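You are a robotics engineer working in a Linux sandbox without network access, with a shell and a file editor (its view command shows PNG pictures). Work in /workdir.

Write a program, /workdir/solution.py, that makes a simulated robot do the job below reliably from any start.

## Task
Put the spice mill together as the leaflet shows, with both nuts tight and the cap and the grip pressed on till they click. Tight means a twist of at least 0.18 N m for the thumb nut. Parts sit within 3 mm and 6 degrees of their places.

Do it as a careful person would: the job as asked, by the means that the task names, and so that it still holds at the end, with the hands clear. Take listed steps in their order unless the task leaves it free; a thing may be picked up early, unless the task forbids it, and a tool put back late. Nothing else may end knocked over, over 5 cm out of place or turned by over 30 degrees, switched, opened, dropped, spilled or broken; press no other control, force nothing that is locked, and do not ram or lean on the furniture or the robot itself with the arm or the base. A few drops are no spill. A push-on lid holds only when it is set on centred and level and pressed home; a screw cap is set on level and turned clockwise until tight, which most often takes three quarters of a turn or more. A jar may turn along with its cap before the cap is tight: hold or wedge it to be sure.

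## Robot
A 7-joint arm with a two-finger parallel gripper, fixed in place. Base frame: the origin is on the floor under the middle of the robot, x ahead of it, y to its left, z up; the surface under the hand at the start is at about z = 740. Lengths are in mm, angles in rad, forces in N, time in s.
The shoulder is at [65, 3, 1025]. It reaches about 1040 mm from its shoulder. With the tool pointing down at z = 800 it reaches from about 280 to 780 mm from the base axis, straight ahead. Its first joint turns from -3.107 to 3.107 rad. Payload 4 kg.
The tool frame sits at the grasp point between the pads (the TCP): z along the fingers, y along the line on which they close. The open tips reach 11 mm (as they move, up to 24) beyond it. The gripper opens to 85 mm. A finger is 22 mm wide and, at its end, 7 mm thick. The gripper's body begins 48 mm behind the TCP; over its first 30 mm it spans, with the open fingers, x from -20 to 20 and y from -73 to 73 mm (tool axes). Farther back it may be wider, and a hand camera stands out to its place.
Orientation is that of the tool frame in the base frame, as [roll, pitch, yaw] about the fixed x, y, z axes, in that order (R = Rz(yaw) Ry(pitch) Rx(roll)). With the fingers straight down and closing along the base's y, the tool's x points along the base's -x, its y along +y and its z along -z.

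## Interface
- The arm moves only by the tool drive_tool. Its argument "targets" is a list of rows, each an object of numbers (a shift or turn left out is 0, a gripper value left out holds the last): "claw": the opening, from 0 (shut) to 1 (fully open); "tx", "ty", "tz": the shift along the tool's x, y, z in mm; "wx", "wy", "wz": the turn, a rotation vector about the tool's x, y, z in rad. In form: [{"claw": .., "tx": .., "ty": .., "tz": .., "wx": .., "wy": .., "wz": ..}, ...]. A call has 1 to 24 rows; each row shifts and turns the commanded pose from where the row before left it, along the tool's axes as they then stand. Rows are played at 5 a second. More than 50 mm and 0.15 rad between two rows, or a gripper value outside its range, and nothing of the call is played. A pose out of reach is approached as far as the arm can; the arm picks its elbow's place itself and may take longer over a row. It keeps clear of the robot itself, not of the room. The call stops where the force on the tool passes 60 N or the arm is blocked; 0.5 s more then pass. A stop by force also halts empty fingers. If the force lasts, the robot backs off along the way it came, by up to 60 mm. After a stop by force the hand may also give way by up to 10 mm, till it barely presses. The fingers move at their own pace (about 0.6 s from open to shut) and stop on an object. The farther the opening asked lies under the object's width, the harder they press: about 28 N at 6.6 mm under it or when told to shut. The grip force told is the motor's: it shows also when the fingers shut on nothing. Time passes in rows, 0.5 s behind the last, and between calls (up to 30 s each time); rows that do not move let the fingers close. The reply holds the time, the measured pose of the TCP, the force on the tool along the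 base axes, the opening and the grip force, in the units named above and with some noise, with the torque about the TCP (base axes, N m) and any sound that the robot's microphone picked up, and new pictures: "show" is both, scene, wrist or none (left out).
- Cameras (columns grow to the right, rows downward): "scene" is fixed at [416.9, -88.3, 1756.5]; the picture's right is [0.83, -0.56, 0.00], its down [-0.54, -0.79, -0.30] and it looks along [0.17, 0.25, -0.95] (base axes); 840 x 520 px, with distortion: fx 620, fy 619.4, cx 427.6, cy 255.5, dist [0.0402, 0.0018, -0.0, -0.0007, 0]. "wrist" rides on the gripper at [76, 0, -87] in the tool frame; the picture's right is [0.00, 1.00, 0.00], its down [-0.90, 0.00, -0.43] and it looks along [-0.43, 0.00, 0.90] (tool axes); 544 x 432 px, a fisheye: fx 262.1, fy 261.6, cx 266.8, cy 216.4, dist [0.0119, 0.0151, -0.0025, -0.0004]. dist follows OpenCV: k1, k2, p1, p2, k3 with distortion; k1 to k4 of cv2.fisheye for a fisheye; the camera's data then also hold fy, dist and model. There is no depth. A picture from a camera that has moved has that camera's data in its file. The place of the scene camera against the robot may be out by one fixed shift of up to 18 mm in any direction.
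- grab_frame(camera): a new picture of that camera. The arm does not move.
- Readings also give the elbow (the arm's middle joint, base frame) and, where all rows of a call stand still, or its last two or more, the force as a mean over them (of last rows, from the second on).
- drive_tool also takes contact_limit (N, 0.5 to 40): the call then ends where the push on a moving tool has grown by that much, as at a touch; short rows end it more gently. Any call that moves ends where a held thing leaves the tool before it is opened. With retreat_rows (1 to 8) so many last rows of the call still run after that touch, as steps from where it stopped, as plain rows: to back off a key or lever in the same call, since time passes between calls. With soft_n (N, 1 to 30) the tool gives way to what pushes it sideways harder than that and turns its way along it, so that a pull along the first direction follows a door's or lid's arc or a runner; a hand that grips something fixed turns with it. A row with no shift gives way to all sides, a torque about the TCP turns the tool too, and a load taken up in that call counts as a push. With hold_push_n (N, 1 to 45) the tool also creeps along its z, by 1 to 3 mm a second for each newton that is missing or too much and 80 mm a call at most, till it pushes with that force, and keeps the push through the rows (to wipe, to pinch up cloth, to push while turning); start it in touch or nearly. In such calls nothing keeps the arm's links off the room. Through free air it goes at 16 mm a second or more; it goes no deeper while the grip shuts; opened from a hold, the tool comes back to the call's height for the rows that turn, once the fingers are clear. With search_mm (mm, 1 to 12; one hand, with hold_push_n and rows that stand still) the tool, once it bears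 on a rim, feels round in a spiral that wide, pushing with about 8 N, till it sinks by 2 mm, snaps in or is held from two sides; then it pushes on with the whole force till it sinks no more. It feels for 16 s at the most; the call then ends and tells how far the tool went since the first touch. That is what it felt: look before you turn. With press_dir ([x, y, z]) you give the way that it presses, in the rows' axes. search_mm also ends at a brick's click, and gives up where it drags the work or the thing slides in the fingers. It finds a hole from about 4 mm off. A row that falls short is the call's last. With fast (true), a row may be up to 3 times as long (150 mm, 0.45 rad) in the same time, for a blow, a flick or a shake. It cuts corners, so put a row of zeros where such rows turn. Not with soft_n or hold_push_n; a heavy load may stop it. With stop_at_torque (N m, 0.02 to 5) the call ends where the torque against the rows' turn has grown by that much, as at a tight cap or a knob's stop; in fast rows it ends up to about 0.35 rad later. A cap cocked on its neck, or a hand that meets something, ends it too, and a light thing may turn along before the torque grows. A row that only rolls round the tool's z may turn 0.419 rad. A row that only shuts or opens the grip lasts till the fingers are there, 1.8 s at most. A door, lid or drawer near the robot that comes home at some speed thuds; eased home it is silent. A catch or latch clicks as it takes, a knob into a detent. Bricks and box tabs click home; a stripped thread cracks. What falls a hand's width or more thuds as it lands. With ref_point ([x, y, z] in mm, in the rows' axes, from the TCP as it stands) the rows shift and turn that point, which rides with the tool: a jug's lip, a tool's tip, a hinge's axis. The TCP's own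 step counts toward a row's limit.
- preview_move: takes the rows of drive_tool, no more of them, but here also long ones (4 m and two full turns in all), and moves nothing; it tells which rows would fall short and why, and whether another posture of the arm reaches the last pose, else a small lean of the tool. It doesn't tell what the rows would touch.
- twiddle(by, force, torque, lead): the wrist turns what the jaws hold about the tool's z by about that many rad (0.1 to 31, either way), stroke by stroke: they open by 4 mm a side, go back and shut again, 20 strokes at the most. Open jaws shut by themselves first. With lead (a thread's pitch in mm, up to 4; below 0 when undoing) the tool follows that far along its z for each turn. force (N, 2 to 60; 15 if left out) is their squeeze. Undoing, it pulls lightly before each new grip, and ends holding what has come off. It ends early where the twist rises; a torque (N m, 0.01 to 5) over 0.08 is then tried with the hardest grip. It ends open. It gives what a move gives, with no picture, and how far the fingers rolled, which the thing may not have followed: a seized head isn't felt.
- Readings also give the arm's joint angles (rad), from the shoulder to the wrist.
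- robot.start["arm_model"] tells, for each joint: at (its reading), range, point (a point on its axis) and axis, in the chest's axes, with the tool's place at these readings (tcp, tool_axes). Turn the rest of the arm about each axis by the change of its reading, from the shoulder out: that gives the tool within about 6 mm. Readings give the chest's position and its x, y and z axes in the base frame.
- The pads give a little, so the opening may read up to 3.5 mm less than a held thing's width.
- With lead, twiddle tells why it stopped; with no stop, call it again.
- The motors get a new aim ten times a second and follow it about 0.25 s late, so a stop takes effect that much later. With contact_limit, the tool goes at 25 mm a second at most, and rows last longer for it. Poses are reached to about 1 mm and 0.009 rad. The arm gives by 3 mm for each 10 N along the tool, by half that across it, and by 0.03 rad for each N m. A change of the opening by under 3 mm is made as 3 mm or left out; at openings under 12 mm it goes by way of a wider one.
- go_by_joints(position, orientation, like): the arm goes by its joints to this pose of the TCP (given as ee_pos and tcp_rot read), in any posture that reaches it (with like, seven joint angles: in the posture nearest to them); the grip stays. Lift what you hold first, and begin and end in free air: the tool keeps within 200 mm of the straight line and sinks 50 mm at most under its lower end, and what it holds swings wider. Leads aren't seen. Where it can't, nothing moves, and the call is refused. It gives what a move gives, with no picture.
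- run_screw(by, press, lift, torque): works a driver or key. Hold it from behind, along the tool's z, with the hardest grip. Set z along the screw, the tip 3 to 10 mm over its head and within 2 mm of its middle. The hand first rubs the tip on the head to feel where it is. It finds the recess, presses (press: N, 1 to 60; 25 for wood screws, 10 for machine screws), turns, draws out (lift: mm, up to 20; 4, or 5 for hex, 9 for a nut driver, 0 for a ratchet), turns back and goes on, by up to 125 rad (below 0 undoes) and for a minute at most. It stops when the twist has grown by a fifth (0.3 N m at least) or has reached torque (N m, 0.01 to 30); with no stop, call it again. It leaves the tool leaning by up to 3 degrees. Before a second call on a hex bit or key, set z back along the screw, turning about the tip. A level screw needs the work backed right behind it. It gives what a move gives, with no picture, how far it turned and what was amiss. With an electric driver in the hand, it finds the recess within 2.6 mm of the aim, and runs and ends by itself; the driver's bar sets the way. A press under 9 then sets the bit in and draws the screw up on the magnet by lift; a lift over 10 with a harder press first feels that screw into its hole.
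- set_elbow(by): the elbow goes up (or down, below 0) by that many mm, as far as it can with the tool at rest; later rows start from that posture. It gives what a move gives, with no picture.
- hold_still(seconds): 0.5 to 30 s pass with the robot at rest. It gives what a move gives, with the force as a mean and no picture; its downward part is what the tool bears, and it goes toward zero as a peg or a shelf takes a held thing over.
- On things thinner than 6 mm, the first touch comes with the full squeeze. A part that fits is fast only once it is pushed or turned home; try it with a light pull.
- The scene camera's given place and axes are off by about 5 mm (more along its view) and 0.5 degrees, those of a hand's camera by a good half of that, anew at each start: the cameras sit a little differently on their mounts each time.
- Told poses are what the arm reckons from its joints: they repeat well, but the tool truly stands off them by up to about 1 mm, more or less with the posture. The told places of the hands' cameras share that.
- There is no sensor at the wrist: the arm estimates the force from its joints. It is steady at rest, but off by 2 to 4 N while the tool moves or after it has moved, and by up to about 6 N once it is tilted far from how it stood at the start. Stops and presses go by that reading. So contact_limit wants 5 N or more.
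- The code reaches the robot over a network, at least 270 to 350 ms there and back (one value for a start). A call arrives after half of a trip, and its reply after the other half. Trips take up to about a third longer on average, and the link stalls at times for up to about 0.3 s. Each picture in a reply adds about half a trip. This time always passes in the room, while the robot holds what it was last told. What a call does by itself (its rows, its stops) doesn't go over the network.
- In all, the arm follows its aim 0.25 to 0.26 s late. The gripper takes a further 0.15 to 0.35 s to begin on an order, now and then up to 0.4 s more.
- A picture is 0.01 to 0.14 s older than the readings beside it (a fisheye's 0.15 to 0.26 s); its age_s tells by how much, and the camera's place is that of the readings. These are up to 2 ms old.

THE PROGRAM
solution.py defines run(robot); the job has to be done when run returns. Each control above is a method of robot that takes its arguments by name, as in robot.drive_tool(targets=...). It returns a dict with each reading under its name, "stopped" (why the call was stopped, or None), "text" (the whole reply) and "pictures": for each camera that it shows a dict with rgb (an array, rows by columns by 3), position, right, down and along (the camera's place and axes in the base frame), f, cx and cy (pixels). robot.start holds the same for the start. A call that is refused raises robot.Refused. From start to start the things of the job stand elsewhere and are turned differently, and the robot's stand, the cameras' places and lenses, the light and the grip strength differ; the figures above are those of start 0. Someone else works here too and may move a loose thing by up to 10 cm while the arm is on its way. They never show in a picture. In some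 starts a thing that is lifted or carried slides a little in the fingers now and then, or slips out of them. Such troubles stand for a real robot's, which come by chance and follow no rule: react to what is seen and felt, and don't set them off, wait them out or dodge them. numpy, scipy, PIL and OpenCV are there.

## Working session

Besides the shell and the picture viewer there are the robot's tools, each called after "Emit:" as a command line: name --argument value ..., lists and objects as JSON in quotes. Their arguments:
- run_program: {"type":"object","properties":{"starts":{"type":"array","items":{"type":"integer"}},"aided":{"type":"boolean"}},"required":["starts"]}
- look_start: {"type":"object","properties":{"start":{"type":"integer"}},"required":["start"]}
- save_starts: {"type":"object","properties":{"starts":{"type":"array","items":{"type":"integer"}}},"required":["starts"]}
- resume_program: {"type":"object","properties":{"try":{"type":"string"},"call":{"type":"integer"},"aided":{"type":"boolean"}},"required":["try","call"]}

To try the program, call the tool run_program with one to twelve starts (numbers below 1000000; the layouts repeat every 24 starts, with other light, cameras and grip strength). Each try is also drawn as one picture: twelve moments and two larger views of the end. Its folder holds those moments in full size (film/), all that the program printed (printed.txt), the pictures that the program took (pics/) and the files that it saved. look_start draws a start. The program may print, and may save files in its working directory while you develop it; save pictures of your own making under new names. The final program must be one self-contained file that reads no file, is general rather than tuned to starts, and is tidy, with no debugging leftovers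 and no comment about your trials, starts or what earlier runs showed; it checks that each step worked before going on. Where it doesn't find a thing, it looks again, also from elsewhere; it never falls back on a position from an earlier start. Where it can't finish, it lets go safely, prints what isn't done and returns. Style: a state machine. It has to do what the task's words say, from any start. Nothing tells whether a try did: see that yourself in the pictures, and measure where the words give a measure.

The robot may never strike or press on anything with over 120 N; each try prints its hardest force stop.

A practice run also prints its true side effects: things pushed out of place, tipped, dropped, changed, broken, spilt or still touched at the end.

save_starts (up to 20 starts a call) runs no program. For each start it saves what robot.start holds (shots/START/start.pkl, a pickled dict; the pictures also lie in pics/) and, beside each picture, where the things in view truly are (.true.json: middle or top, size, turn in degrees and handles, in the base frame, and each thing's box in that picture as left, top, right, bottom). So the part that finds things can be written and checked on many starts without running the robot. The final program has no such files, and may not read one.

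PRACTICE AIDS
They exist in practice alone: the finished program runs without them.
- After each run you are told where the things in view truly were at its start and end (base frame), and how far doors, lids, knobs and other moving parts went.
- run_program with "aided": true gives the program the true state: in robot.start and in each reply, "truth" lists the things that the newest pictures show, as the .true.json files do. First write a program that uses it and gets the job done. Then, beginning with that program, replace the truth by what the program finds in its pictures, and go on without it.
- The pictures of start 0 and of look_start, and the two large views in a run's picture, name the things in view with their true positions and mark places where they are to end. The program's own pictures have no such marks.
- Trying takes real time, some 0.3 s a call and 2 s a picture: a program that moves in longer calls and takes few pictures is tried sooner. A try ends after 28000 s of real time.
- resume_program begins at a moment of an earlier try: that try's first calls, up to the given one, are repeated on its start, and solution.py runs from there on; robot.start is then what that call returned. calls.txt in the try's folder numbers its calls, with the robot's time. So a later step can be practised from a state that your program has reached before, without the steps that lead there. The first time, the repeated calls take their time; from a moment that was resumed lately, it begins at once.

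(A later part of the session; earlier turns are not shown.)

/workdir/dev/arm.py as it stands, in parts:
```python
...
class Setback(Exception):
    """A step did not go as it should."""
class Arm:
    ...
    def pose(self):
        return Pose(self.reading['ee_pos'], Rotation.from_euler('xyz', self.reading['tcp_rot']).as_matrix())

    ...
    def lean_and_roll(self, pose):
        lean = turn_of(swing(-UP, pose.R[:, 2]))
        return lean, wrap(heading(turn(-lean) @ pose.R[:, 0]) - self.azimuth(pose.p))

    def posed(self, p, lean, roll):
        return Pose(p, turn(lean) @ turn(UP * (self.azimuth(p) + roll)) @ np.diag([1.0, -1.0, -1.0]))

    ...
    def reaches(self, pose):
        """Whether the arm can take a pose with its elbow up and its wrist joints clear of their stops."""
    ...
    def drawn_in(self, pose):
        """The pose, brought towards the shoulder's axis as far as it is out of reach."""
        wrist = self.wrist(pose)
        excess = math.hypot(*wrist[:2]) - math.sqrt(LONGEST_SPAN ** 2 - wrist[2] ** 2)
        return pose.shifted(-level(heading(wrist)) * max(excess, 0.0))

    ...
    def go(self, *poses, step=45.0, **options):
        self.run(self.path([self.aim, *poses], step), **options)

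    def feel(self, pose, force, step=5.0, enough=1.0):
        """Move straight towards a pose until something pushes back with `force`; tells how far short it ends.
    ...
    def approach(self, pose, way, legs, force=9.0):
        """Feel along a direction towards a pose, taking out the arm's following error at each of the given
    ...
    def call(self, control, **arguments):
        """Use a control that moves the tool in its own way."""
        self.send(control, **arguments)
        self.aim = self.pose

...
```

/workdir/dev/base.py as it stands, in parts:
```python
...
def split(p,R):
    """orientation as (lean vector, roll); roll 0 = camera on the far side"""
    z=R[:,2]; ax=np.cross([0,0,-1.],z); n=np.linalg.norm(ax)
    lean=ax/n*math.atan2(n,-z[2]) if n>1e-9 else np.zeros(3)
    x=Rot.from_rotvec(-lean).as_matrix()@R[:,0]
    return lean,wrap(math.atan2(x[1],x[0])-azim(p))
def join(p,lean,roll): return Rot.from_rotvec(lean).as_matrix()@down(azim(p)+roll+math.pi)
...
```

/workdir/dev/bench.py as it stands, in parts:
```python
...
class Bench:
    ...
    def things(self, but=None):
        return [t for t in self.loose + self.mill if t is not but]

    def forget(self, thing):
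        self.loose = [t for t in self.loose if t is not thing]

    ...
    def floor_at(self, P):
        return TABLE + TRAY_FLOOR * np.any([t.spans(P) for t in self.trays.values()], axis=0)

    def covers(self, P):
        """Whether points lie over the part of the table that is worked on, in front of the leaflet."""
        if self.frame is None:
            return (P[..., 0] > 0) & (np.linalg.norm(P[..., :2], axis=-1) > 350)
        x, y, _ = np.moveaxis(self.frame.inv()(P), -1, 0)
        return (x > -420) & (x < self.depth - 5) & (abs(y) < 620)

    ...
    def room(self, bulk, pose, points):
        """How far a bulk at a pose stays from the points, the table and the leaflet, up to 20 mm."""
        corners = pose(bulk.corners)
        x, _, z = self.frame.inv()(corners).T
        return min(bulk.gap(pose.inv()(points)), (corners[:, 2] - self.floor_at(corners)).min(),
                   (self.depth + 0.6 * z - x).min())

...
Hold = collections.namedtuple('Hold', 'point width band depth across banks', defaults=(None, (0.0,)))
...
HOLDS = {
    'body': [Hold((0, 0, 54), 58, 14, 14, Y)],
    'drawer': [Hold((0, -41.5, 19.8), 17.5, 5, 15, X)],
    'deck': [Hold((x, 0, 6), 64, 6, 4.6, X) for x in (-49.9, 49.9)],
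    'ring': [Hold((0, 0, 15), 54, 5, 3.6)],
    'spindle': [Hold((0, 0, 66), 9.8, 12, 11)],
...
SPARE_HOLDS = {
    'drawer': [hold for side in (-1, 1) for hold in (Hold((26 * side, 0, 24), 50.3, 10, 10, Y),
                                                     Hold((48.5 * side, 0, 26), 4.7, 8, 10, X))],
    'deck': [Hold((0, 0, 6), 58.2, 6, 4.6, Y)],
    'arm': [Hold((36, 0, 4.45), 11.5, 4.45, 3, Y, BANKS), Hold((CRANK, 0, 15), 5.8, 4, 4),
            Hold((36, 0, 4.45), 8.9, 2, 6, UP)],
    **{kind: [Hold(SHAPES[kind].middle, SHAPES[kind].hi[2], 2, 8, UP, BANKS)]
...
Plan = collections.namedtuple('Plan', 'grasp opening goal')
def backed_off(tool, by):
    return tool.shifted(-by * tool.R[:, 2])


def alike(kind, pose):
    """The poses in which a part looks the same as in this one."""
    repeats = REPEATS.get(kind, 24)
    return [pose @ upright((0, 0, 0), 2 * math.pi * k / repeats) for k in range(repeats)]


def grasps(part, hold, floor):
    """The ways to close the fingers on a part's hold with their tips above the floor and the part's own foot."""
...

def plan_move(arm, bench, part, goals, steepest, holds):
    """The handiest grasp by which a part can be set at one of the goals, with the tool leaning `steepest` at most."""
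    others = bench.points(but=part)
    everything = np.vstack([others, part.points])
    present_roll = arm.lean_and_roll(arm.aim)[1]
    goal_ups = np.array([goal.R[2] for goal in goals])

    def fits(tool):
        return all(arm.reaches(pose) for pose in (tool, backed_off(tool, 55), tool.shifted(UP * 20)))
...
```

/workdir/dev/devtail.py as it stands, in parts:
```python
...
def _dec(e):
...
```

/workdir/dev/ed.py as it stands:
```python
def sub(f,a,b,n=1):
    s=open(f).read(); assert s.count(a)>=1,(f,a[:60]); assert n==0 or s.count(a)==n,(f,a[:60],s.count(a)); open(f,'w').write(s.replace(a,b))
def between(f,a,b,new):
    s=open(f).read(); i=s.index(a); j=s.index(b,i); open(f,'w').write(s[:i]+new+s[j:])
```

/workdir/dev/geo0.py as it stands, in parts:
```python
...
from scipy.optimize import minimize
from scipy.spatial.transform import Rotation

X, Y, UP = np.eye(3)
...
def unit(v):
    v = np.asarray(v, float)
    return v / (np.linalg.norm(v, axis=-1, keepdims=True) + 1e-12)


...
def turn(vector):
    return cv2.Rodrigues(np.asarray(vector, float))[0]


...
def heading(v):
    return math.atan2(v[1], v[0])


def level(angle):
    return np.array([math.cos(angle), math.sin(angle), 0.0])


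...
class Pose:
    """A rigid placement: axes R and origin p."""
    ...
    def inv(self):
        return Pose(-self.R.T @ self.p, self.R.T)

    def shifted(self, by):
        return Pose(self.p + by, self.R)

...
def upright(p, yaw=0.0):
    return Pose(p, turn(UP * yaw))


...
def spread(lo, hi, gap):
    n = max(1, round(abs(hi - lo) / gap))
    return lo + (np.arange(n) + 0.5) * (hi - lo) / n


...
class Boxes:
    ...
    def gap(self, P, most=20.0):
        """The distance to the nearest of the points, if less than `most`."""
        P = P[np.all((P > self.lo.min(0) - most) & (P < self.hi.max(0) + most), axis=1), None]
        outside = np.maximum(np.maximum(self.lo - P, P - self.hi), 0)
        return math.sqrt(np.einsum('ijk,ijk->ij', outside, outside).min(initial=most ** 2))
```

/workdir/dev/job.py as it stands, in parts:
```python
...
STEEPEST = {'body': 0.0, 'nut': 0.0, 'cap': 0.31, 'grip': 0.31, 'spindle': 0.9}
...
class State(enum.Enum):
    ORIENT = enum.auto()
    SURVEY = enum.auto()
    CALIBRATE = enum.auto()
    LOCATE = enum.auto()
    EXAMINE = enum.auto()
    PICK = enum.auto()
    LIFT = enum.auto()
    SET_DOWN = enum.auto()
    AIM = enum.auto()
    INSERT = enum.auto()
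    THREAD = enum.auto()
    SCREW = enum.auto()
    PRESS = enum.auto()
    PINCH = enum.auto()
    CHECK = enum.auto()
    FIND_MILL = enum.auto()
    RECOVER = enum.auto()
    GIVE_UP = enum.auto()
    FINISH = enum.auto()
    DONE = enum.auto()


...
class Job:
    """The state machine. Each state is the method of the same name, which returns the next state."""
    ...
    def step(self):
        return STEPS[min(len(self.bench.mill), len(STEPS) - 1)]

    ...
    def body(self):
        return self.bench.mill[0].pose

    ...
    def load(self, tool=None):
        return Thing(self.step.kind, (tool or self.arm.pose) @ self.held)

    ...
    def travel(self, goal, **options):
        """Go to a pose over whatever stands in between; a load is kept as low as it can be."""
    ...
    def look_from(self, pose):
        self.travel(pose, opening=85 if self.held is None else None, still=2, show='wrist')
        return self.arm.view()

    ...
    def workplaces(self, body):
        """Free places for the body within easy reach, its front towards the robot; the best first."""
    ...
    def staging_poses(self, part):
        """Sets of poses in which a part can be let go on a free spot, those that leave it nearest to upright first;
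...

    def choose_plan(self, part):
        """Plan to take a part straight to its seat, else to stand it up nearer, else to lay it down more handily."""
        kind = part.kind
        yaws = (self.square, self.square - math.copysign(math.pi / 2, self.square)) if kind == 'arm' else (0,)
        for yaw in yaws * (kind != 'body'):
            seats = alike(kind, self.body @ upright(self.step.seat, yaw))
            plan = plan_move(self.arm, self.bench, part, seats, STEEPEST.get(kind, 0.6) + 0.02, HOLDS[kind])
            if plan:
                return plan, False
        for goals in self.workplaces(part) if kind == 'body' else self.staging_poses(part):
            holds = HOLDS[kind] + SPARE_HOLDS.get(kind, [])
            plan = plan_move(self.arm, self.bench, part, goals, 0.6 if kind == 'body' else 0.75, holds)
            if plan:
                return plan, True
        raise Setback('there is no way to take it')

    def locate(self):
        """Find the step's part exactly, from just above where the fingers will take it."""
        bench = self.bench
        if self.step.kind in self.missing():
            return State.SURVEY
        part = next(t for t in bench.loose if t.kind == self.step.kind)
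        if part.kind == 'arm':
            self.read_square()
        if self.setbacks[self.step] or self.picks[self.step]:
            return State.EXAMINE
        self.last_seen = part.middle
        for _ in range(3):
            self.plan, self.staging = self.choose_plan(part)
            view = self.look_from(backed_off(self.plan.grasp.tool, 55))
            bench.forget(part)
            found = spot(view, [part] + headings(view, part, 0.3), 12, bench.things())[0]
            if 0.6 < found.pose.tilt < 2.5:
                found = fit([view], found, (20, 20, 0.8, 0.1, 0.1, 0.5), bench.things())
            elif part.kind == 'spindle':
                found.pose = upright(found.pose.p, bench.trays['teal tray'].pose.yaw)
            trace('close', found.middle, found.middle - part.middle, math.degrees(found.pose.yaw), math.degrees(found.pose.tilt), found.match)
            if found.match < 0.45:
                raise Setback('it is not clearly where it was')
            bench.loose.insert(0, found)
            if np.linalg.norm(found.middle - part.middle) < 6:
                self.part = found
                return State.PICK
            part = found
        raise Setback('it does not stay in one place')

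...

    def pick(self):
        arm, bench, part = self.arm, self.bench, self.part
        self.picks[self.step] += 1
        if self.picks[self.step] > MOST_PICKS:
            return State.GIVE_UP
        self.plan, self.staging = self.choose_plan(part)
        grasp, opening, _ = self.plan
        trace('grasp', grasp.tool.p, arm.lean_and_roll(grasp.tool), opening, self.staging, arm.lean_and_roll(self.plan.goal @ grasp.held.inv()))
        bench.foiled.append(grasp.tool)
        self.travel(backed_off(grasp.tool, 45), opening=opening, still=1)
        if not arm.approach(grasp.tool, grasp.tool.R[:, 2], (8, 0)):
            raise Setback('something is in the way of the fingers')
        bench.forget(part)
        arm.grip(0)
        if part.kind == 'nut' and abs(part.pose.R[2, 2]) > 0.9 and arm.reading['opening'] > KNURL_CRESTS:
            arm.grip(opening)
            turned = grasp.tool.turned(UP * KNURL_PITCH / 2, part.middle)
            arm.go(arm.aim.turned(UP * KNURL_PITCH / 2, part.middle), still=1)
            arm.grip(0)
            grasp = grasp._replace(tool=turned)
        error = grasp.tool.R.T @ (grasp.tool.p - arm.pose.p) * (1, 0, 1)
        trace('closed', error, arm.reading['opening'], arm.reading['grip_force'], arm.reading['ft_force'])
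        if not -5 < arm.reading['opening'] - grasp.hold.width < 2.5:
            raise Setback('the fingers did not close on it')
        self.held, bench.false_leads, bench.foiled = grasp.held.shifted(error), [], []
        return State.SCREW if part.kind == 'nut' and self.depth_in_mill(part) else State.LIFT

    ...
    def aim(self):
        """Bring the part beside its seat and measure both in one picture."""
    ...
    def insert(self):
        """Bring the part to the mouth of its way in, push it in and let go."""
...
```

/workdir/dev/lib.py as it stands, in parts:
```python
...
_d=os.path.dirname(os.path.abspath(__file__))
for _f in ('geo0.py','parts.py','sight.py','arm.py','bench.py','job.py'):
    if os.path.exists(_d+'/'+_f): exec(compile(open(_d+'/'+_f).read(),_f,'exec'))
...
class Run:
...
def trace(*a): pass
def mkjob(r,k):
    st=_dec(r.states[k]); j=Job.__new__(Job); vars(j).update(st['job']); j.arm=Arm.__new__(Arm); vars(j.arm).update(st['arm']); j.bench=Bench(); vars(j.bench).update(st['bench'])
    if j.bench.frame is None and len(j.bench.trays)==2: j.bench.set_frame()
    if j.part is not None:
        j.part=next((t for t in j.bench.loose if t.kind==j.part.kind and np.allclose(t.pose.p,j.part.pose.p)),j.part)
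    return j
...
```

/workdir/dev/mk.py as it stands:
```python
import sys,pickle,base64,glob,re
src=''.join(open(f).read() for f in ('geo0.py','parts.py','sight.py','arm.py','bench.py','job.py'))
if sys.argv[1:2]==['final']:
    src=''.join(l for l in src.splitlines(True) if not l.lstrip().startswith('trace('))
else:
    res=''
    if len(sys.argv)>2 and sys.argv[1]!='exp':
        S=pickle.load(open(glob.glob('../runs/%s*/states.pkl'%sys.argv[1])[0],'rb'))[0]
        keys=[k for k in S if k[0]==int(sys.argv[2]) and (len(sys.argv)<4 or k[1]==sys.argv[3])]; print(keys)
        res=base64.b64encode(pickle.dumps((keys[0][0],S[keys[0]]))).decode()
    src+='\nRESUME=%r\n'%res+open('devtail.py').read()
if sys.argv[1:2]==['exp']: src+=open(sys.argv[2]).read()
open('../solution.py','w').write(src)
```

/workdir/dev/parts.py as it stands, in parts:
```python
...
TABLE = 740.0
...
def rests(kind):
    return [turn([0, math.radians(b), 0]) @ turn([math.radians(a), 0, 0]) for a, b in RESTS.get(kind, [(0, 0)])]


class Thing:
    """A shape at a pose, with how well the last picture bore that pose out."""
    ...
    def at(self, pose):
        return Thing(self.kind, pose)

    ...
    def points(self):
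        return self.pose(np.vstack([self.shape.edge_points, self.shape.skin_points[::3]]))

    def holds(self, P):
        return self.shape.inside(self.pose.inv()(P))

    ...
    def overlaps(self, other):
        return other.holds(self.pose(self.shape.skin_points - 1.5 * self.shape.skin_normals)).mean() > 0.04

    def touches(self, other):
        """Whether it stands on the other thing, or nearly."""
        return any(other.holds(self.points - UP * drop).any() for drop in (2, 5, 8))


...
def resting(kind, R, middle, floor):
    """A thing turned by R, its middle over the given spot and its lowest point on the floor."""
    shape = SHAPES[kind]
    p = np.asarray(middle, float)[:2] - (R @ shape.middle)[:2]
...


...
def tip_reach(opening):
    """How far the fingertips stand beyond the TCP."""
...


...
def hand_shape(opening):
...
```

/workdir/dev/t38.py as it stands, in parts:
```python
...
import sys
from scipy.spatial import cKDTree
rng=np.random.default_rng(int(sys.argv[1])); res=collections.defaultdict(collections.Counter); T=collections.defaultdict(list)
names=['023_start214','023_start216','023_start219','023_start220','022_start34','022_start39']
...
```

```bash
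cd /workdir/runs; grep -c "no way to take" */printed.txt | grep -v ':0' | tr '\n' ' '; echo; grep -l "Not done" */printed.txt | while read f; do echo "$f: $(grep -v 'Not done' $f | tail -2 | tr '\n' ';' | cut -c1-150)"; done; cat ../dev/drop.py; ls | wc -l
```

```text
011_start3/printed.txt:1 013_start3/printed.txt:3 017_start10/printed.txt:5 019_start36/printed.txt:7 024_start1/printed.txt:6 024_start9/printed.txt:12 025_start23/printed.txt:10 025_start5/printed.txt:9 025_start9/printed.txt:9 026_start225/printed.txt:1 032_start266/printed.txt:8 035_start283/printed.txt:9 
015_start2/printed.txt: crank grip: it is nowhere in sight;crank grip: it is nowhere in sight;
015_start4/printed.txt: crank grip: it is not where it was, looking for it;crank grip: it is nowhere in sight;
015_start5/printed.txt: second thumb nut: it does not stay in one place;second thumb nut: the fingers did not close on it;
015_start7/printed.txt: crank grip: it is not where it was, looking for it;crank grip: it is nowhere in sight;
015_start8/printed.txt: crank grip: it is nowhere in sight;crank grip: it is nowhere in sight;
015_start9/printed.txt: hopper: it is not where it was, looking for it;hopper: the arm did not get there;
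017_start10/printed.txt: spice catcher: there is no way to take it;spice catcher: there is no way to take it;
017_start11/printed.txt: first thumb nut: it does not take the thread;first thumb nut: it does not take the thread;
017_start13/printed.txt: first thumb nut: it cannot be made out in the fingers;first thumb nut: it cannot be made out in the fingers;
017_start16/printed.txt: first thumb nut: the mill has been moved;first thumb nut: it does not take the thread;
017_start17/printed.txt: spice catcher: the mill has been moved;spice catcher: it does not go in;
017_start20/printed.txt: first thumb nut: it does not take the thread;first thumb nut: it does not take the thread;
019_start34/printed.txt: first thumb nut: the arm did not get there;first thumb nut: the arm did not get there;
019_start35/printed.txt: 
019_start36/printed.txt: crank grip: there is no way to take it;crank grip: there is no way to take it;
019_start37/printed.txt: first thumb nut: the arm did not get there;first thumb nut: the arm did not get there;
019_start39/printed.txt: body: the trays are not in sight;body: the trays are not in sight;
019_start40/printed.txt: hopper: it is nowhere in sight;hopper: it is nowhere in sight;
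023_start213/printed.txt: spice catcher: the fingers did not close on it;spice catcher: the fingers did not close on it;
023_start215/printed.txt: crank grip: it is nowhere in sight;crank grip: it is not where it seemed to be;
023_start217/printed.txt: second thumb nut: it cannot be made out in the fingers;second thumb nut: it cannot be made out in the fingers;
024_start14/printed.txt: red collar: something is in the way of the fingers;red collar: the arm has come to a limit;
024_start5/printed.txt: spice catcher: the mill cannot be made out;spice catcher: the mill cannot be made out;
024_start9/printed.txt: grinding ring: there is no way to take it;grinding ring: there is no way to take it;
025_start14/printed.txt: hopper cover: it is not where it seemed to be;hopper cover: it is not where it seemed to be;
025_start23/printed.txt: spindle cap: there is no way to take it;spindle cap: there is no way to take it;
025_start5/printed.txt: crank arm: there is no way to take it;crank arm: there is no way to take it;
025_start9/printed.txt: red collar: there is no way to take it;red collar: there is no way to take it;
026_start225/printed.txt: second thumb nut: there is no way to take it;second thumb nut: the fingers did not close on it;
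030_start251/printed.txt: crank arm: something is in its way;crank arm: it does not go in;
032_start266/printed.txt: deck: there is no way to take it;deck: there is no way to take it;
035_start283/printed.txt: spindle: there is no way to take it;spindle: there is no way to take it;

MAX_CALLS = 1300
_NAMES={'body':'spice mill body','drawer':'spice catcher','deck':'mill deck','ring':'grinding ring','spindle':'grinding spindle','hopper':'brass hopper','cover':'hopper cover','collar':'red collar','arm':'crank arm','nut':'thumb nut','cap':'spindle cap','grip':'crank grip'}
ODDS = {}
class _Drop:
    def __init__(s, r):
        s.r = r; s.start = r.start; s.Refused = r.Refused
        rng = np.random.default_rng(int(abs(r.start['pictures']['scene']['position'][0] * 100)))
        s.todo = {step: int(rng.integers(1, 12 if step.kind == 'body' else 36)) for step in STEPS if rng.random() < ODDS.get(step.kind, 0.6)}
        s.told = None
    def __getattr__(s, name): return getattr(s.r, name)
    def drive_tool(s, targets, **k):
        j = _JOB[0]
        if j and j.held is not None and j.step in s.todo and j.state.name in ('LIFT', 'AIM', 'INSERT', 'SET_DOWN') and not k.get('hold_push_n'):
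            moving = [i for i, w in enumerate(targets) if np.linalg.norm([w.get(a, 0) for a in ('tx', 'ty', 'tz')]) > 2.5]
            if len(moving) > s.todo[j.step]:
                i = moving[s.todo.pop(j.step)]
                rows = [dict(w) for w in targets[:i + 3]]; rows[i]['claw'] = min(1, (j.arm.opening + 12) / 85)
                k.pop('show', None)
                r = s.r.drive_tool(targets=rows, **k)
                s.r.drive_tool(targets=[{'claw': rows[i]['claw']}])
                r = dict(s.r.drive_tool(targets=[{'claw': 0}]))
                r['stopped'] = 'DROP the held thing left the tool'
                trace('DROP', j.step.kind, j.state.name, np.round(r['ee_pos']), np.round(j.body.inv()(r['ee_pos'])) if j.bench.mill else '')
                return r
            s.todo[j.step] -= len(moving)
        r = s.r.drive_tool(targets=targets, **k)
        if j and j.setbacks[j.step] and 'truth' in r and r.get('pictures') and j.held is None:
            T = r['truth']['things'] if isinstance(r['truth'], dict) else r['truth']
            now = [(t['centre'], t.get('tilt')) for t in T if t['name'] == _NAMES[j.step.kind]]
            if now and now != s.told: trace('TRUTH', str(now)); s.told = now
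        return r
_run = run
def run(robot): _run(_Drop(robot))
167
```

```bash
cd /workdir/dev; cat > t62.py <<'E'
from lib import *
import sys
cases=[]
for name in ('019_start36','024_start1','024_start9','025_start23','025_start5','025_start9','026_start225','032_start266'):
    try: r=Run(name)
    except Exception as e: print(name,'no states',e); continue
    ns=[int(l[1:].split(']')[0]) for l in open(r.dir+'/trace.txt') if 'SETBACK there is no way' in l]
    seen=[]
    for n in ns:
        ks=[k for k in r.states if k[0]==n and k[1]=='PICK']
        if not ks: continue
        try: j=mkjob(r,ks[0])
        except Exception as e: print(name,n,'bad',e); break
        p=j.part
        if any(np.linalg.norm(p.middle-q)<5 for q in seen): continue
        seen.append(p.middle)
        if not hasattr(j.bench,'foiled'): j.bench.foiled=[]
        try: j.choose_plan(p); res='ok now'
        except Setback: res='NO'; cases.append((name,ks[0]))
        print(name,n,p.kind,'in mill frame',j.body.inv()(p.middle),'tilt %.0f'%math.degrees(p.pose.tilt),res)
pickle.dump(cases,open('noway.pkl','wb'))
E
python t62.py
cat > t63.py <<'E'
from lib import *
import sys
r=Run('033_start268'); rng=np.random.default_rng(0); bad=[]
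done=set()
for k in r.states:
    if k[1]!='PICK': continue
    j=mkjob(r,k)
    if j.step in done or j.step.kind=='body' or j.step.name.startswith('second'): continue
    done.add(j.step); b=j.bench; kind=j.step.kind; b.forget(j.part); n=0; fails=[]
    obst=b.things()+b.sockets+list(b.trays.values()); pts=b.points()
    t0=time.time()
    while n<30:
        R=rests(kind); R=turn(UP*rng.uniform(0,7))@R[rng.integers(len(R))]
        if kind=='spindle' and R[2,2]>0.9: continue
        p=j.body((rng.uniform(-130,130),rng.uniform(-110,110),0)); z=TABLE
        t=resting(kind,R,p,z)
        if abs(j.body.inv()(p)[0])<94 and abs(j.body.inv()(p)[1])<54: t=resting(kind,R,p,TABLE+13.5)
        if any(o.holds(t.points+UP*0.5).any() for o in obst): continue
        if np.linalg.norm(t.points[::3,None]-j.bench.mill[0].points[None,::2],axis=2).min()>15: continue
        n+=1; b.loose.insert(0,t)
        try: j.choose_plan(t)
        except Setback: fails.append(t); bad.append((k,t.pose.p,t.pose.R))
        b.forget(t)
    print(kind,len(fails),'of',n,'%.0fs'%(time.time()-t0),[(*np.round(j.body.inv()(t.middle)).astype(int).tolist(),round(math.degrees(t.pose.tilt))) for t in fails[:4]],flush=True)
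pickle.dump(bad,open('synth.pkl','wb'))
E
timeout 550 python t63.py
```

```text
019_start36 214 grip in mill frame [274.77 -86.54  14.41] tilt 78 ok now
024_start1 78 ring in mill frame [ 83.18 -71.39  18.01] tilt 156 ok now
024_start9 89 ring in mill frame [  12.56 -154.21   11.24] tilt 177 ok now
025_start23 305 cap in mill frame [ 36.43  13.96 149.42] tilt 94 NO
025_start23 317 cap in mill frame [48.01 -4.36 96.87] tilt 86 NO
025_start23 323 cap in mill frame [73.79 19.9  74.35] tilt 90 NO
025_start5 278 arm in mill frame [ 70.93 -46.2   22.25] tilt 92 NO
025_start5 296 arm in mill frame [ 69.83 -33.25  21.99] tilt 88 NO
025_start9 260 collar in mill frame [ -2.6  -40.32  42.98] tilt 1 NO
025_start9 265 collar in mill frame [  0.77 -42.96  46.85] tilt 4 NO
026_start225 212 nut in mill frame [-78.32 -45.98  16.41] tilt 76 NO
032_start266 111 deck in mill frame [-277.3   283.09   10.89] tilt 0 NO
drawer 1 of 30 94s [(-10, -47, 30, 180)]
deck 0 of 30 18s []
ring 2 of 30 155s [(-40, -53, 41, 90), (-74, 40, 41, 90)]
spindle 13 of 30 54s [(-99, -67, 9, 95), (-120, -37, 9, 95), (-14, 51, 22, 95), (92, 32, 22, 95)]
Still running in the background as job /tmp/bash_jobs.1000/b5dd5f2ac8c9 (pid 15918).
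```

```bash
sleep 5; cat /tmp/bash_jobs.1000/b5dd5f2ac8c9/stdout | tail -8; ls -la /workdir/dev/synth.pkl
```

```text
025_start9 260 collar in mill frame [ -2.6  -40.32  42.98] tilt 1 NO
025_start9 265 collar in mill frame [  0.77 -42.96  46.85] tilt 4 NO
026_start225 212 nut in mill frame [-78.32 -45.98  16.41] tilt 76 NO
032_start266 111 deck in mill frame [-277.3   283.09   10.89] tilt 0 NO
drawer 1 of 30 94s [(-10, -47, 30, 180)]
deck 0 of 30 18s []
ring 2 of 30 155s [(-40, -53, 41, 90), (-74, 40, 41, 90)]
spindle 13 of 30 54s [(-99, -67, 9, 95), (-120, -37, 9, 95), (-14, 51, 22, 95), (92, 32, 22, 95)]ls: cannot access '/workdir/dev/synth.pkl': No such file or directory
```

```bash
cd /workdir/dev; kill -- -$(cat /tmp/bash_jobs.1000/b5dd5f2ac8c9/pid) 2>/dev/null; cat ed.py; python - <<'E'
from ed import *
sub('bench.py',"""    'deck': [Hold((0, 0, 6), 58.2, 6, 4.6, Y)],
""","""    'deck': [Hold((0, 0, 6), 58.2, 6, 4.6, Y)],
    'spindle': [Hold((0, 0, 50), 9.8, 12, 11), Hold((0, 0, 86), 9.8, 12, 11), Hold((0, 0, 17.7), 25.2, 4, 9)],
""")
s=open('bench.py').read()
s+='''

def open_shifts(bench, part):
    """The level shifts that a part can make without meeting anything, those that soon give it room first."""
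    obstacles = bench.things(but=part) + bench.sockets + list(bench.trays.values())
    others, shifts = cKDTree(bench.points(but=part)), []
    for way in map(level, spread(0, 2 * math.pi, math.pi / 24)):
        for length in range(10, 121, 10):
            moved = part.at(part.pose.shifted(way * length + UP))
            if not bench.covers(moved.middle) or any(moved.overlaps(o) for o in obstacles):
                break
            if length > 20:
                shifts.append((0.15 * length - min(others.query(moved.points)[0].min(), 30), way * length))
    return [shift for _, shift in sorted(shifts, key=lambda pair: pair[0])]


def plan_push(arm, bench, part, shift):
    """Where to set the shut fingers behind a part so that they can push it by a shift, or None."""
    hand, others, way = hand_shape(0), bench.points(but=part), unit(shift)
    side, low = np.cross(UP, way), part.points[:, 2].min()
    offsets = part.points - part.middle
    leans = [np.zeros(3)] + [a * level(heading(way) + k * math.pi / 4) for a in (0.35, 0.7) for k in range(8)]
    for aside, lean, quarter in itertools.product((0, -5, 5), leans, range(4)):
        met = offsets[(abs(offsets @ side - aside) < 10) & (part.points[:, 2] < low + 20)]
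        tips = part.middle + aside * side + way * ((met @ way).min(initial=0) - 16)
        R = turn(lean) @ turn(UP * (heading(way) + quarter * math.pi / 2)) @ np.diag([1.0, -1.0, -1.0])
        tool = Pose(tips - R[:, 2] * tip_reach(0), R)
        tool = tool.shifted(UP * (low + 2.5 - tool(hand.corners)[:, 2].min()))
        way_down = [backed_off(tool, by) for by in (0, 20, 45)]
        stroke = [tool.shifted(way * by) for by in np.arange(0, np.linalg.norm(shift) + 11, 10)]
        if (all(bench.room(hand, pose, others) > 1.5 and arm.reaches(pose) for pose in way_down + stroke)
                and all(hand.gap(pose.inv()(part.points)) > 2 for pose in way_down)):
            return tool
    return None
'''
open('bench.py','w').write(s)
sub('geo0.py',"from scipy.spatial.transform","from scipy.spatial import cKDTree\nfrom scipy.spatial.transform")
E
cat > t63.py <<'E'
from lib import *
import sys
r=Run('033_start268'); rng=np.random.default_rng(int(sys.argv[1])); bad=[]
done=set()
for k in r.states:
    if k[1]!='PICK': continue
    j=mkjob(r,k)
    if j.step in done or j.step.kind not in sys.argv[2:]: continue
    done.add(j.step); b=j.bench; kind=j.step.kind; b.forget(j.part); n=0; fails=[]
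    obst=b.things()+b.sockets+list(b.trays.values()); tree=cKDTree(np.vstack([t.points for t in b.mill]))
    t0=time.time()
    while n<24 and time.time()-t0<100:
        R=rests(kind); R=turn(UP*rng.uniform(0,7))@R[rng.integers(len(R))]
        if kind=='spindle' and R[2,2]>0.9: continue
        p=j.body((rng.uniform(-130,130),rng.uniform(-110,110),0)); z=TABLE
        t=resting(kind,R,p,z)
        if abs(j.body.inv()(p)[0])<94 and abs(j.body.inv()(p)[1])<54: t=resting(kind,R,p,TABLE+13.5)
        if any(o.holds(t.points+UP*0.5).any() for o in obst): continue
        if tree.query(t.points)[0].min()>15: continue
        n+=1; b.loose.insert(0,t)
        try: j.choose_plan(t)
        except Setback: fails.append(t); bad.append((k,t.pose.p,t.pose.R))
        b.forget(t)
    print(kind,len(fails),'of',n,'%.0fs'%(time.time()-t0),[(*np.round(j.body.inv()(t.middle)).astype(int).tolist(),round(math.degrees(t.pose.tilt))) for t in fails[:4]],flush=True)
    pickle.dump(bad,open('synth%s.pkl'%sys.argv[1],'wb'))
E
(OMP_NUM_THREADS=1 timeout 520 python t63.py 0 spindle nut cover collar > o0.txt &  OMP_NUM_THREADS=1 timeout 520 python t63.py 1 arm cap grip ring > o1.txt; wait); cat o0.txt o1.txt
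```

```text
def sub(f,a,b,n=1):
    s=open(f).read(); assert s.count(a)>=1,(f,a[:60]); assert n==0 or s.count(a)==n,(f,a[:60],s.count(a)); open(f,'w').write(s.replace(a,b))
def between(f,a,b,new):
    s=open(f).read(); i=s.index(a); j=s.index(b,i); open(f,'w').write(s[:i]+new+s[j:])
spindle 2 of 9 100s [(56, -73, 9, 95), (-49, 47, 22, 95)]
nut 1 of 6 190s [(51, 43, 21, 180)]
nut 1 of 5 118s [(-26, -45, 21, 0)]
cover 2 of 4 105s [(-4, -70, 29, 90), (-82, -45, 43, 90)]
ring 0 of 18 111s []
arm 1 of 8 107s [(113, 20, 11, 90)]
cap 1 of 3 122s [(3, 64, 9, 180)]
```

```bash
cd /workdir/dev; python - <<'E'
from ed import *
between('bench.py','def plan_move(','def open_shifts(','''def plan_move(arm, bench, part, choices, steepest, holds):
    """The handiest grasp by which a part can be set at a goal, with the tool leaning `steepest` at most. Each of
    the choices is a list of goals, and the first choice that can be met is taken."""
    others = bench.points(but=part)
    everything = np.vstack([others, part.points])
    present_roll = arm.lean_and_roll(arm.aim)[1]
    ways = [way for hold in holds for way in grasps(part, hold, bench.floor_at(part.pose(hold.point)))]

    def fits(tool):
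        return all(arm.reaches(pose) for pose in (tool, backed_off(tool, 55), tool.shifted(UP * 20)))

    def crowding(room):
        return 0.03 * max(12 - room, 0) if room > 0.8 else math.inf

    def room_for(tool, opening, points):
        hand = hand_shape(round(opening))
        return min(hand.gap(tool.inv()(points)), bench.room(hand, tool, points[:0]) * 8)

    @functools.cache
    def effort(index):
        (tool, _, _), awkwardness = ways[index]
        roll = arm.lean_and_roll(tool)[1]
        foiled = sum(np.linalg.norm(tool.p - old.p) < 8 and abs(tool.R[:, 1] @ old.R[:, 1]) > 0.85
                     and tool.R[:, 2] @ old.R[:, 2] > 0.98 for old in bench.foiled)
        return awkwardness + 0.1 * abs(roll) + 0.02 * abs(roll - present_roll) + 0.5 * foiled

    @functools.cache
    def best_opening(index):
        (tool, _, hold), _ = ways[index]
        closed = room_for(tool, hold.width, others) if fits(tool) else 0
        return min(((crowding(min(closed, room_for(tool, o, everything))) + extra, o)
                    for o, extra in ((hold.width + 18, 0), (hold.width + 9, 0.05)) if crowding(closed) < math.inf),
                   default=(math.inf, None))

    def best_goal(grasp, opening, goals):
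        options = []
        for goal in goals:
            tool = goal @ grasp.held.inv()
            if room_for(tool, opening, others[:0]) > 0.8 and fits(tool):
                lean, roll = arm.lean_and_roll(tool)
                room = min(room_for(tool, o, others) for o in (grasp.hold.width, opening))
                options.append((crowding(room) + 0.12 * abs(roll) + 0.3 * np.linalg.norm(lean), goal))
        return min(options, key=lambda o: o[0], default=(math.inf, None))

    turns = np.array([grasp.held.R for grasp, _ in ways]).reshape(-1, 3, 3)
    for goals in choices:
        _, bank, down = np.moveaxis(turns @ np.transpose([goal.R[2] for goal in goals]), 1, 0)
        suited = (abs(bank) < 0.06) & (-down >= math.cos(steepest))
        queue = sorted((effort(index), index, None) for index in np.flatnonzero(suited.any(1)))
        while queue:
            cost, index, opening = heapq.heappop(queue)
            if opening:
                price, goal = best_goal(ways[index][0], opening, itertools.compress(goals, suited[index]))
                if price < math.inf:
                    return Plan(ways[index][0], opening, goal)
            else:
                price, opening = best_opening(index)
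                if price < math.inf:
                    heapq.heappush(queue, (cost + price, index, opening))
    return None


''')
between('job.py','    def choose_plan(','    def locate(','''    def choose_plan(self, part):
        """Plan to take a part straight to its seat, else to stand it up nearer, else to lay it down more handily;
        tells whether there is a way."""
        arm, bench, kind = self.arm, self.bench, part.kind
        yaws = (self.square, self.square - math.copysign(math.pi / 2, self.square)) if kind == 'arm' else (0,)
        seats = [alike(kind, self.body @ upright(self.step.seat, yaw)) for yaw in yaws if kind != 'body']
        self.plan = plan_move(arm, bench, part, seats, STEEPEST.get(kind, 0.6) + 0.02, HOLDS[kind])
        self.staging = self.plan is None
        if self.staging:
            spots, steepest = (self.workplaces(part), 0.6) if kind == 'body' else (self.staging_poses(part), 0.75)
            self.plan = plan_move(arm, bench, part, spots, steepest, HOLDS[kind] + SPARE_HOLDS.get(kind, []))
        return self.plan is not None

''')
sub('job.py','''            self.plan, self.staging = self.choose_plan(part)
            view = self.look_from(''','''            if not self.choose_plan(part):
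                return State.EXAMINE
            view = self.look_from(''')
sub('job.py','''        self.plan, self.staging = self.choose_plan(part)
        grasp, opening, _ = self.plan
''','''        if not self.choose_plan(part):
            return State.NUDGE
        grasp, opening, _ = self.plan
''')
sub('job.py','''    PICK = enum.auto()
''','''    NUDGE = enum.auto()
    PICK = enum.auto()
''')
sub('job.py','''    def pick(self):
''','''    def nudge(self):
        """Push a part that the fingers cannot get round into the open."""
        arm, bench, part = self.arm, self.bench, self.part
        pushes = ((shift, plan_push(arm, bench, part, shift)) for shift in open_shifts(bench, part))
        shift, tool = next((push for push in pushes if push[1]), (None, None))
        if not tool:
            raise Setback('there is no way to take it')
        trace('push', shift, tool.p, arm.lean_and_roll(tool))
        bench.foiled.append(tool)
        self.travel(backed_off(tool, 45), opening=0, still=4)
        if not arm.approach(tool, tool.R[:, 2], (8, 0)):
            raise Setback('something is in the way of the fingers')
        arm.feel(arm.aim.shifted(shift + 8 * unit(shift)), 7, 4)
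        bench.forget(part)
        bench.loose.insert(0, part.at(part.pose.shifted((arm.pose.p - tool.p) * (1, 1, 0) - 8 * unit(shift))))
        self.last_seen = bench.loose[0].middle
        arm.go(arm.aim.shifted(-3 * unit(shift)), backed_off(arm.aim, 45), step=12)
        return State.EXAMINE

    def pick(self):
''')
E
cat > t64.py <<'E'
# regression: plans of the new planner against those recorded
from lib import *
import sys
for name in sys.argv[1:]:
    r=Run(name); ks=list(r.states); out=[]; t0=time.time()
    for a,b in zip(ks,ks[1:]):
        if a[1]=='PICK' and b[1]=='LIFT':
            j=mkjob(r,a); old=_dec(r.states[b])['job']; ok=j.choose_plan(j.part)
            same=ok and np.allclose(j.plan.grasp.tool.p,old['plan'].grasp.tool.p,atol=0.01) and np.allclose(j.plan.goal.R,old['plan'].goal.R,atol=1e-3) and j.staging==old['staging']
            out.append('.' if same else j.step.kind)
    print(name,' '.join(out),'%.0fs'%(time.time()-t0),flush=True)
E
(OMP_NUM_THREADS=1 python t64.py 033_start265 033_start266 033_start268 033_start269 > o0.txt 2>&1 & OMP_NUM_THREADS=1 python t64.py 033_start270 033_start271 033_start272 033_start273 > o1.txt 2>&1; wait); cat o0.txt o1.txt
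```

```text
Traceback (most recent call last):
  File "/workdir/dev/t64.py", line 8, in <module>
    j=mkjob(r,a); old=_dec(r.states[b])['job']; ok=j.choose_plan(j.part)
                      ^^^^
NameError: name '_dec' is not defined
Traceback (most recent call last):
  File "/workdir/dev/t64.py", line 8, in <module>
    j=mkjob(r,a); old=_dec(r.states[b])['job']; ok=j.choose_plan(j.part)
                      ^^^^
NameError: name '_dec' is not defined
```

```bash
cd /workdir/dev; sed -i 's/^from lib import \*/from lib import *\nfrom lib import _dec/' t64.py; (OMP_NUM_THREADS=1 python t64.py 033_start265 033_start266 033_start268 033_start269 > o0.txt 2>&1 & OMP_NUM_THREADS=1 python t64.py 033_start270 033_start271 033_start272 033_start273 > o1.txt 2>&1; wait); cat o0.txt o1.txt; sed -i 's/        try: j.choose_plan(t)/        if not j.choose_plan(t): fails.append(t); bad.append((k,t.pose.p,t.pose.R))/; /except Setback: fails/d' t63.py; (OMP_NUM_THREADS=1 timeout 450 python t63.py 0 spindle nut cover collar > o0.txt &  OMP_NUM_THREADS=1 timeout 450 python t63.py 1 arm cap grip ring > o1.txt; wait); cat o0.txt o1.txt
```

```text
033_start265 . . . . . . . . . . . . . . 2s
033_start266 . . . . . . . . . . . . . . . . 3s
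033_start268 . . . . . . . . . . . . . . . 2s
033_start269 . . . . . . . . . . . . . 2s
033_start270 . . . . . . . . . . . . . . 3s
033_start271 . . . . . . . . . . . . . . 2s
033_start272 . . . . . . . . . . . . . . 2s
033_start273 . . . . . . . . . . . . . . 2s
spindle 3 of 24 18s [(56, -73, 9, 95), (-49, 47, 22, 95), (-57, 51, 22, 95)]
nut 2 of 24 34s [(47, 45, 21, 180), (66, 42, 27, 90)]
nut 4 of 24 37s [(-40, 42, 27, 90), (53, -65, 13, 90), (59, -53, 21, 180), (73, 44, 27, 90)]
cover 2 of 24 16s [(-53, 50, 43, 90), (19, -86, 5, 0)]
collar 7 of 24 63s [(-38, -69, 5, 0), (63, -45, 26, 90), (-7, -52, 19, 0), (20, -50, 19, 0)]
ring 0 of 24 9s []
arm 2 of 24 23s [(113, 20, 11, 90), (-28, 47, 31, 171)]
cap 7 of 24 60s [(16, 39, 23, 180), (-25, -49, 23, 90), (53, -66, 9, 180), (-76, 64, 9, 0)]
grip 3 of 24 95s [(-39, 52, 27, 78), (58, -45, 31, 0), (48, -44, 31, 0)]
```

```bash
cd /workdir/dev; cat > t65.py <<'E'
from lib import *
import sys
r=Run('033_start268')
for k,p,R in pickle.load(open('synth%s.pkl'%sys.argv[1],'rb')):
    j=mkjob(r,k); b=j.bench; b.forget(j.part); t=Thing(j.step.kind,Pose(p,R)); b.loose.insert(0,t); t0=time.time()
    S=open_shifts(b,t); t1=time.time(); res=None
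    for i,s in enumerate(S):
        tool=plan_push(j.arm,b,t,s)
        if tool: res=(i,s,tool); break
        if time.time()-t1>25: break
    t2=time.time()
    msg='NONE'
    if res:
        b.forget(t); m=t.at(t.pose.shifted(s)); m=resting(m.kind,m.pose.R,m.middle,TABLE) if not m.touches(b.mill[0]) else m; b.loose.insert(0,m)
        msg='#%d shift %s lean %.2f then %s'%(i,np.round(s@j.body.R)[:2],np.linalg.norm(j.arm.lean_and_roll(tool)[0]),j.choose_plan(m))
    print(t.kind,np.round(j.body.inv()(t.middle)),round(math.degrees(t.pose.tilt)),len(S),'%.0f+%.0fs'%(t1-t0,t2-t1),msg,flush=True)
E
(OMP_NUM_THREADS=1 timeout 550 python t65.py 0 > o0.txt 2>&1 &  OMP_NUM_THREADS=1 timeout 550 python t65.py 1 > o1.txt 2>&1; wait); cat o0.txt o1.txt
```

```text
spindle [ 56. -73.   9.] 95 269 1+25s NONE
spindle [-49.  47.  22.] 95 270 1+26s NONE
spindle [-57.  51.  22.] 95 284 1+25s NONE
nut [47. 45. 21.] 180 264 1+25s NONE
nut [66. 42. 27.] 90 282 1+26s NONE
nut [-40.  42.  27.] 90 261 1+25s NONE
nut [ 53. -65.  13.] 90 257 1+27s NONE
nut [ 59. -53.  21.] 180 289 1+25s NONE
nut [73. 44. 27.] 90 295 1+26s NONE
cover [-53.  50.  43.] 90 291 2+27s NONE
cover [ 19. -86.   5.] 0 254 1+25s NONE
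collar [-38. -69.   5.] 0 253 0+26s NONE
collar [ 63. -45.  26.] 90 268 0+27s NONE
collar [ -7. -52.  19.] 0 278 1+26s NONE
collar [ 20. -50.  19.] 0 271 1+27s NONE
collar [-62. -42.  26.] 90 267 0+27s NONE
collar [108. -20.  12.] 90 178 0+1s #0 shift [ 13. -59.] lean 0.70 then True
collar [ -8. -74.   5.] 0 266 1+25s NONE
arm [113.  20.  11.] 90 138 0+1s #0 shift [ 1. 30.] lean 0.35 then True
arm [-28.  47.  31.] 171 262 2+26s NONE
cap [16. 39. 23.] 180 251 1+27s NONE
cap [-25. -49.  23.] 90 253 0+26s NONE
cap [ 53. -66.   9.] 180 260 0+26s NONE
cap [-76.  64.   9.] 0 218 1+27s NONE
cap [ 30. -67.   9.] 180 261 0+25s NONE
cap [ 75. -66.   9.] 0 266 0+26s NONE
cap [ 15. -41.  22.] 0 183 0+26s NONE
grip [-39.  52.  27.] 78 263 1+27s NONE
grip [ 58. -45.  31.] 0 244 1+26s NONE
grip [ 48. -44.  31.] 0 233 1+27s NONE
```

```bash
cd /workdir/dev; cat > exp_drag.py <<'E'

def _drag(self):
    arm, bench = self.arm, self.bench
    for kind, force in (('collar', 5), ('cap', 5), ('cover', 8), ('nut', 5), ('arm', 6), ('grip', 5), ('ring', 5)):
        part = next(t for t in bench.loose if t.kind == kind)
        shift = open_shifts(bench, part)[0]; shift = unit(shift) * 30
        top = part.middle * (1, 1, 0) + UP * part.points[:, 2].max()
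        if kind == 'arm': top = part.pose((36, 0, 8.9))
        if kind == 'ring': top = top + unit(shift) * 21
        R = arm.posed(top, np.cross(unit(shift), UP) * -0.35 * 0, 0.0).R
        tool = arm.drawn_in(Pose(top - R[:, 2] * tip_reach(0), R))
        self.travel(tool.shifted(UP * 40), opening=0, still=4)
        arm.feel(tool.shifted(-UP * 6), 5, 3, 14)
        p0 = arm.pose.p
        step = arm.aim.R.T @ shift / 10
        arm.call('drive_tool', targets=[dict(zip(('tx', 'ty', 'tz'), step.tolist()))] * 10, hold_push_n=force, press_dir=(arm.aim.R.T @ -UP).tolist())
        print(kind, 'shift', shift.round(), 'touch', (p0 - tool.p).round(1), 'went', (arm.pose.p - p0).round(1), arm.reading['ft_force'], arm.reading['stopped'])
        arm.go(arm.aim.shifted(UP * 45), step=8, still=1)
        bench.forget(part); bench.loose.append(part.at(part.pose.shifted(shift)))
    return State.DONE
Job.locate = _drag
E
python mk.py exp exp_drag.py
```

```text
(no output)
```

Emit:
run_program --starts '[280]' --aided true

```text
start 280: the program ran to its end; ended at 457 s after 144 calls; force stops 0; side effects: none; picture: runs/036_start280/film.png
truly, at the start (base frame, mm): spice mill body middle [655.0, -89.0, 792.0], turned -90.0 degrees; spice catcher middle [667.0, 222.0, 762.0], turned -94.0 degrees; mill deck middle [761.0, 176.0, 756.0], turned -94.0 degrees; grinding ring middle [575.0, 128.0, 755.0], turned -94.0 degrees; grinding spindle middle [660.0, 113.0, 805.0], turned -94.0 degrees; brass hopper middle [744.0, -320.0, 767.0], turned -90.0 degrees; hopper cover middle [654.0, -260.0, 750.0], turned -90.0 degrees; red collar middle [654.0, -340.0, 750.0], turned -90.0 degrees; crank arm middle [495.0, -322.0, 751.0], turned 76.0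 degrees; thumb nut middle [584.0, 268.0, 752.0], turned -94.0 degrees; thumb nut middle [580.0, 206.0, 752.0], turned -94.0 degrees; spindle cap middle [654.0, -400.0, 753.0], turned -90.0 degrees; crank grip middle [641.0, -486.0, 753.0], turned 78.0 degrees; teal mill tray middle [669.0, 182.0, 749.0], turned -94.0 degrees
truly, at the end (base frame, mm): spice mill body middle [655.0, -89.0, 792.0], turned -90.0 degrees; spice catcher middle [667.0, 222.0, 762.0], turned -94.0 degrees; mill deck middle [761.0, 176.0, 756.0], turned -94.0 degrees; grinding ring middle [575.0, 128.0, 755.0], turned -94.0 degrees; grinding spindle middle [660.0, 113.0, 805.0], turned -94.0 degrees; brass hopper middle [726.0, -402.0, 767.0], turned -102.0 degrees; hopper cover middle [634.0, -339.0, 750.0], turned -96.0 degrees; red collar middle [651.0, -398.0, 756.0], turned -70.0 degrees; crank arm middle [479.0, -333.0, 751.0], turned 88.0 degrees; thumb nut middle [584.0, 268.0, 752.0], turned -94.0 degrees; thumb nut middle [580.0, 206.0, 752.0], turned -94.0 degrees; spindle cap middle [611.0, -497.0, 753.0], turned -80.0 degrees; crank grip middle [619.0, -542.0, 754.0], turned 172.0 degrees; blue mill tray middle [630.0, -392.0, 746.0], turned -95.0 degrees
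-6.7] went [ 27.4   4.5 -10.1] [-0.3, 3.6, 3.3] None
body: the arm has come to a limit
collar shift [-6. 29.  0.] touch [ 0.  -0.5 -6.6] went [-5.  24.8 -3. ] [1.3, -4.6, 4.9] None
cap shift [29.  6.  0.] touch [-0.5  0.9 -6.3] went [ 27.3   4.4 -10.6] [-2.0, 0.1, 1.7] None
body: the arm has come to a limit
collar shift [-17. -25.   0.] touch [ 0.1 -0.  -6.9] went [-12.  -20.2  -2.9] [3.0, 8.7, 5.8] None
cap shift [29.  6.  0.] touch [-0.4 -0.4 -5.5] went [ 28.9   6.8 -11.4] [0.8, 0.1, 0.3] None
body: the arm has come to a limit
collar shift [20. 23.  0.] touch [-0.6 -0.5 -6.7] went [16.3 16.2 -2.9] [-7.8, -3.0, 5.9] None
cap shift [29.  6.  0.] touch [-0.2  0.  -6.2] went [ 27.9   6.9 -10.7] [-0.2, 0.5, 1.6] None
body: the arm has come to a limit
collar shift [-20. -23.   0.] touch [ 0.8  0.3 -2.6] went [-14.8 -18.2  -6.9] [5.5, 9.6, 4.8] None
cap shift [29.  6.  0.] touch [-0.6  0.6 -6.9] went [27.   6.1 -9.9] [1.1, 2.0, 2.2] None
body: the arm has come to a limit
collar shift [20. 23.  0.] touch [ 0.4 -0.3 -6.1] went [17.5 18.7 -3.5] [-2.3, -1.9, 4.8] None
cap shift [29.  6.  0.] touch [-0.3  0.5  5.1] went [ 24.3   7.2 -13.9] [0.3, -0.3, -4.0] None
body: the arm has come to a limit
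collar shift [-20. -23.   0.] touch [ 0.2 -0.  -3.5] went [-14.8 -18.4  -5.8] [5.3, 5.2, 3.8] None
cap shift [29.  6.  0.] touch [-0.1  0.  -6.7] went [ 27.4   6.6 -10.2] [-3.6, 1.4, 2.0] None
body: the arm has come to a limit
collar shift [20. 23.  0.] touch [ 0.1  0.2 -6.1] went [21.  21.3 -3.5] [-3.3, -0.9, 4.6] None
cap shift [29.  6.  0.] touch [ 0.1  0.9 -6.8] went [ 25.4   5.  -10.1] [-0.7, 1.3, 3.1] None
body: the arm has come to a limit
collar shift [-20. -23.   0.] touch [-1.1 -0.3 -2.8] went [-15.7 -19.   -6.9] [4.3, 7.4, 5.0] None
cap shift [29.  6.  0.] touch [-0.6  0.3 -6.8] went [ 25.4   4.1 -10. ] [-3.0, 1.3, 5.9] None
body: the arm has come to a limit
collar shift [20. 23.  0.] touch [-0.6 -0.4 -6.4] went [19.  19.3 -2.2] [-2.1, -3.1, 4.3] None
cap shift [29.  6.  0.] touch [-0.2  0.  -6.5] went [ 26.1   4.2 -10.5] [-1.5, -0.7, 2.6] None
body: the arm has come to a limit
collar shift [-20. -23.   0.] touch [-1.  -0.3 -2.7] went [-19.2 -22.2  -4.1] [-0.3, 3.8, -2.5] None
cap shift [29.  6.  0.] touch [-0.5 -0.4 -6.4] went [ 28.6   8.9 -10.3] [-1.4, 3.3, 3.7] None
body: the arm has come to a limit
Not done: body, spice catcher, deck, grinding ring, spindle, hopper, first thumb nut, second thumb nut, hopper cover, red collar, crank arm, spindle cap, crank grip
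```

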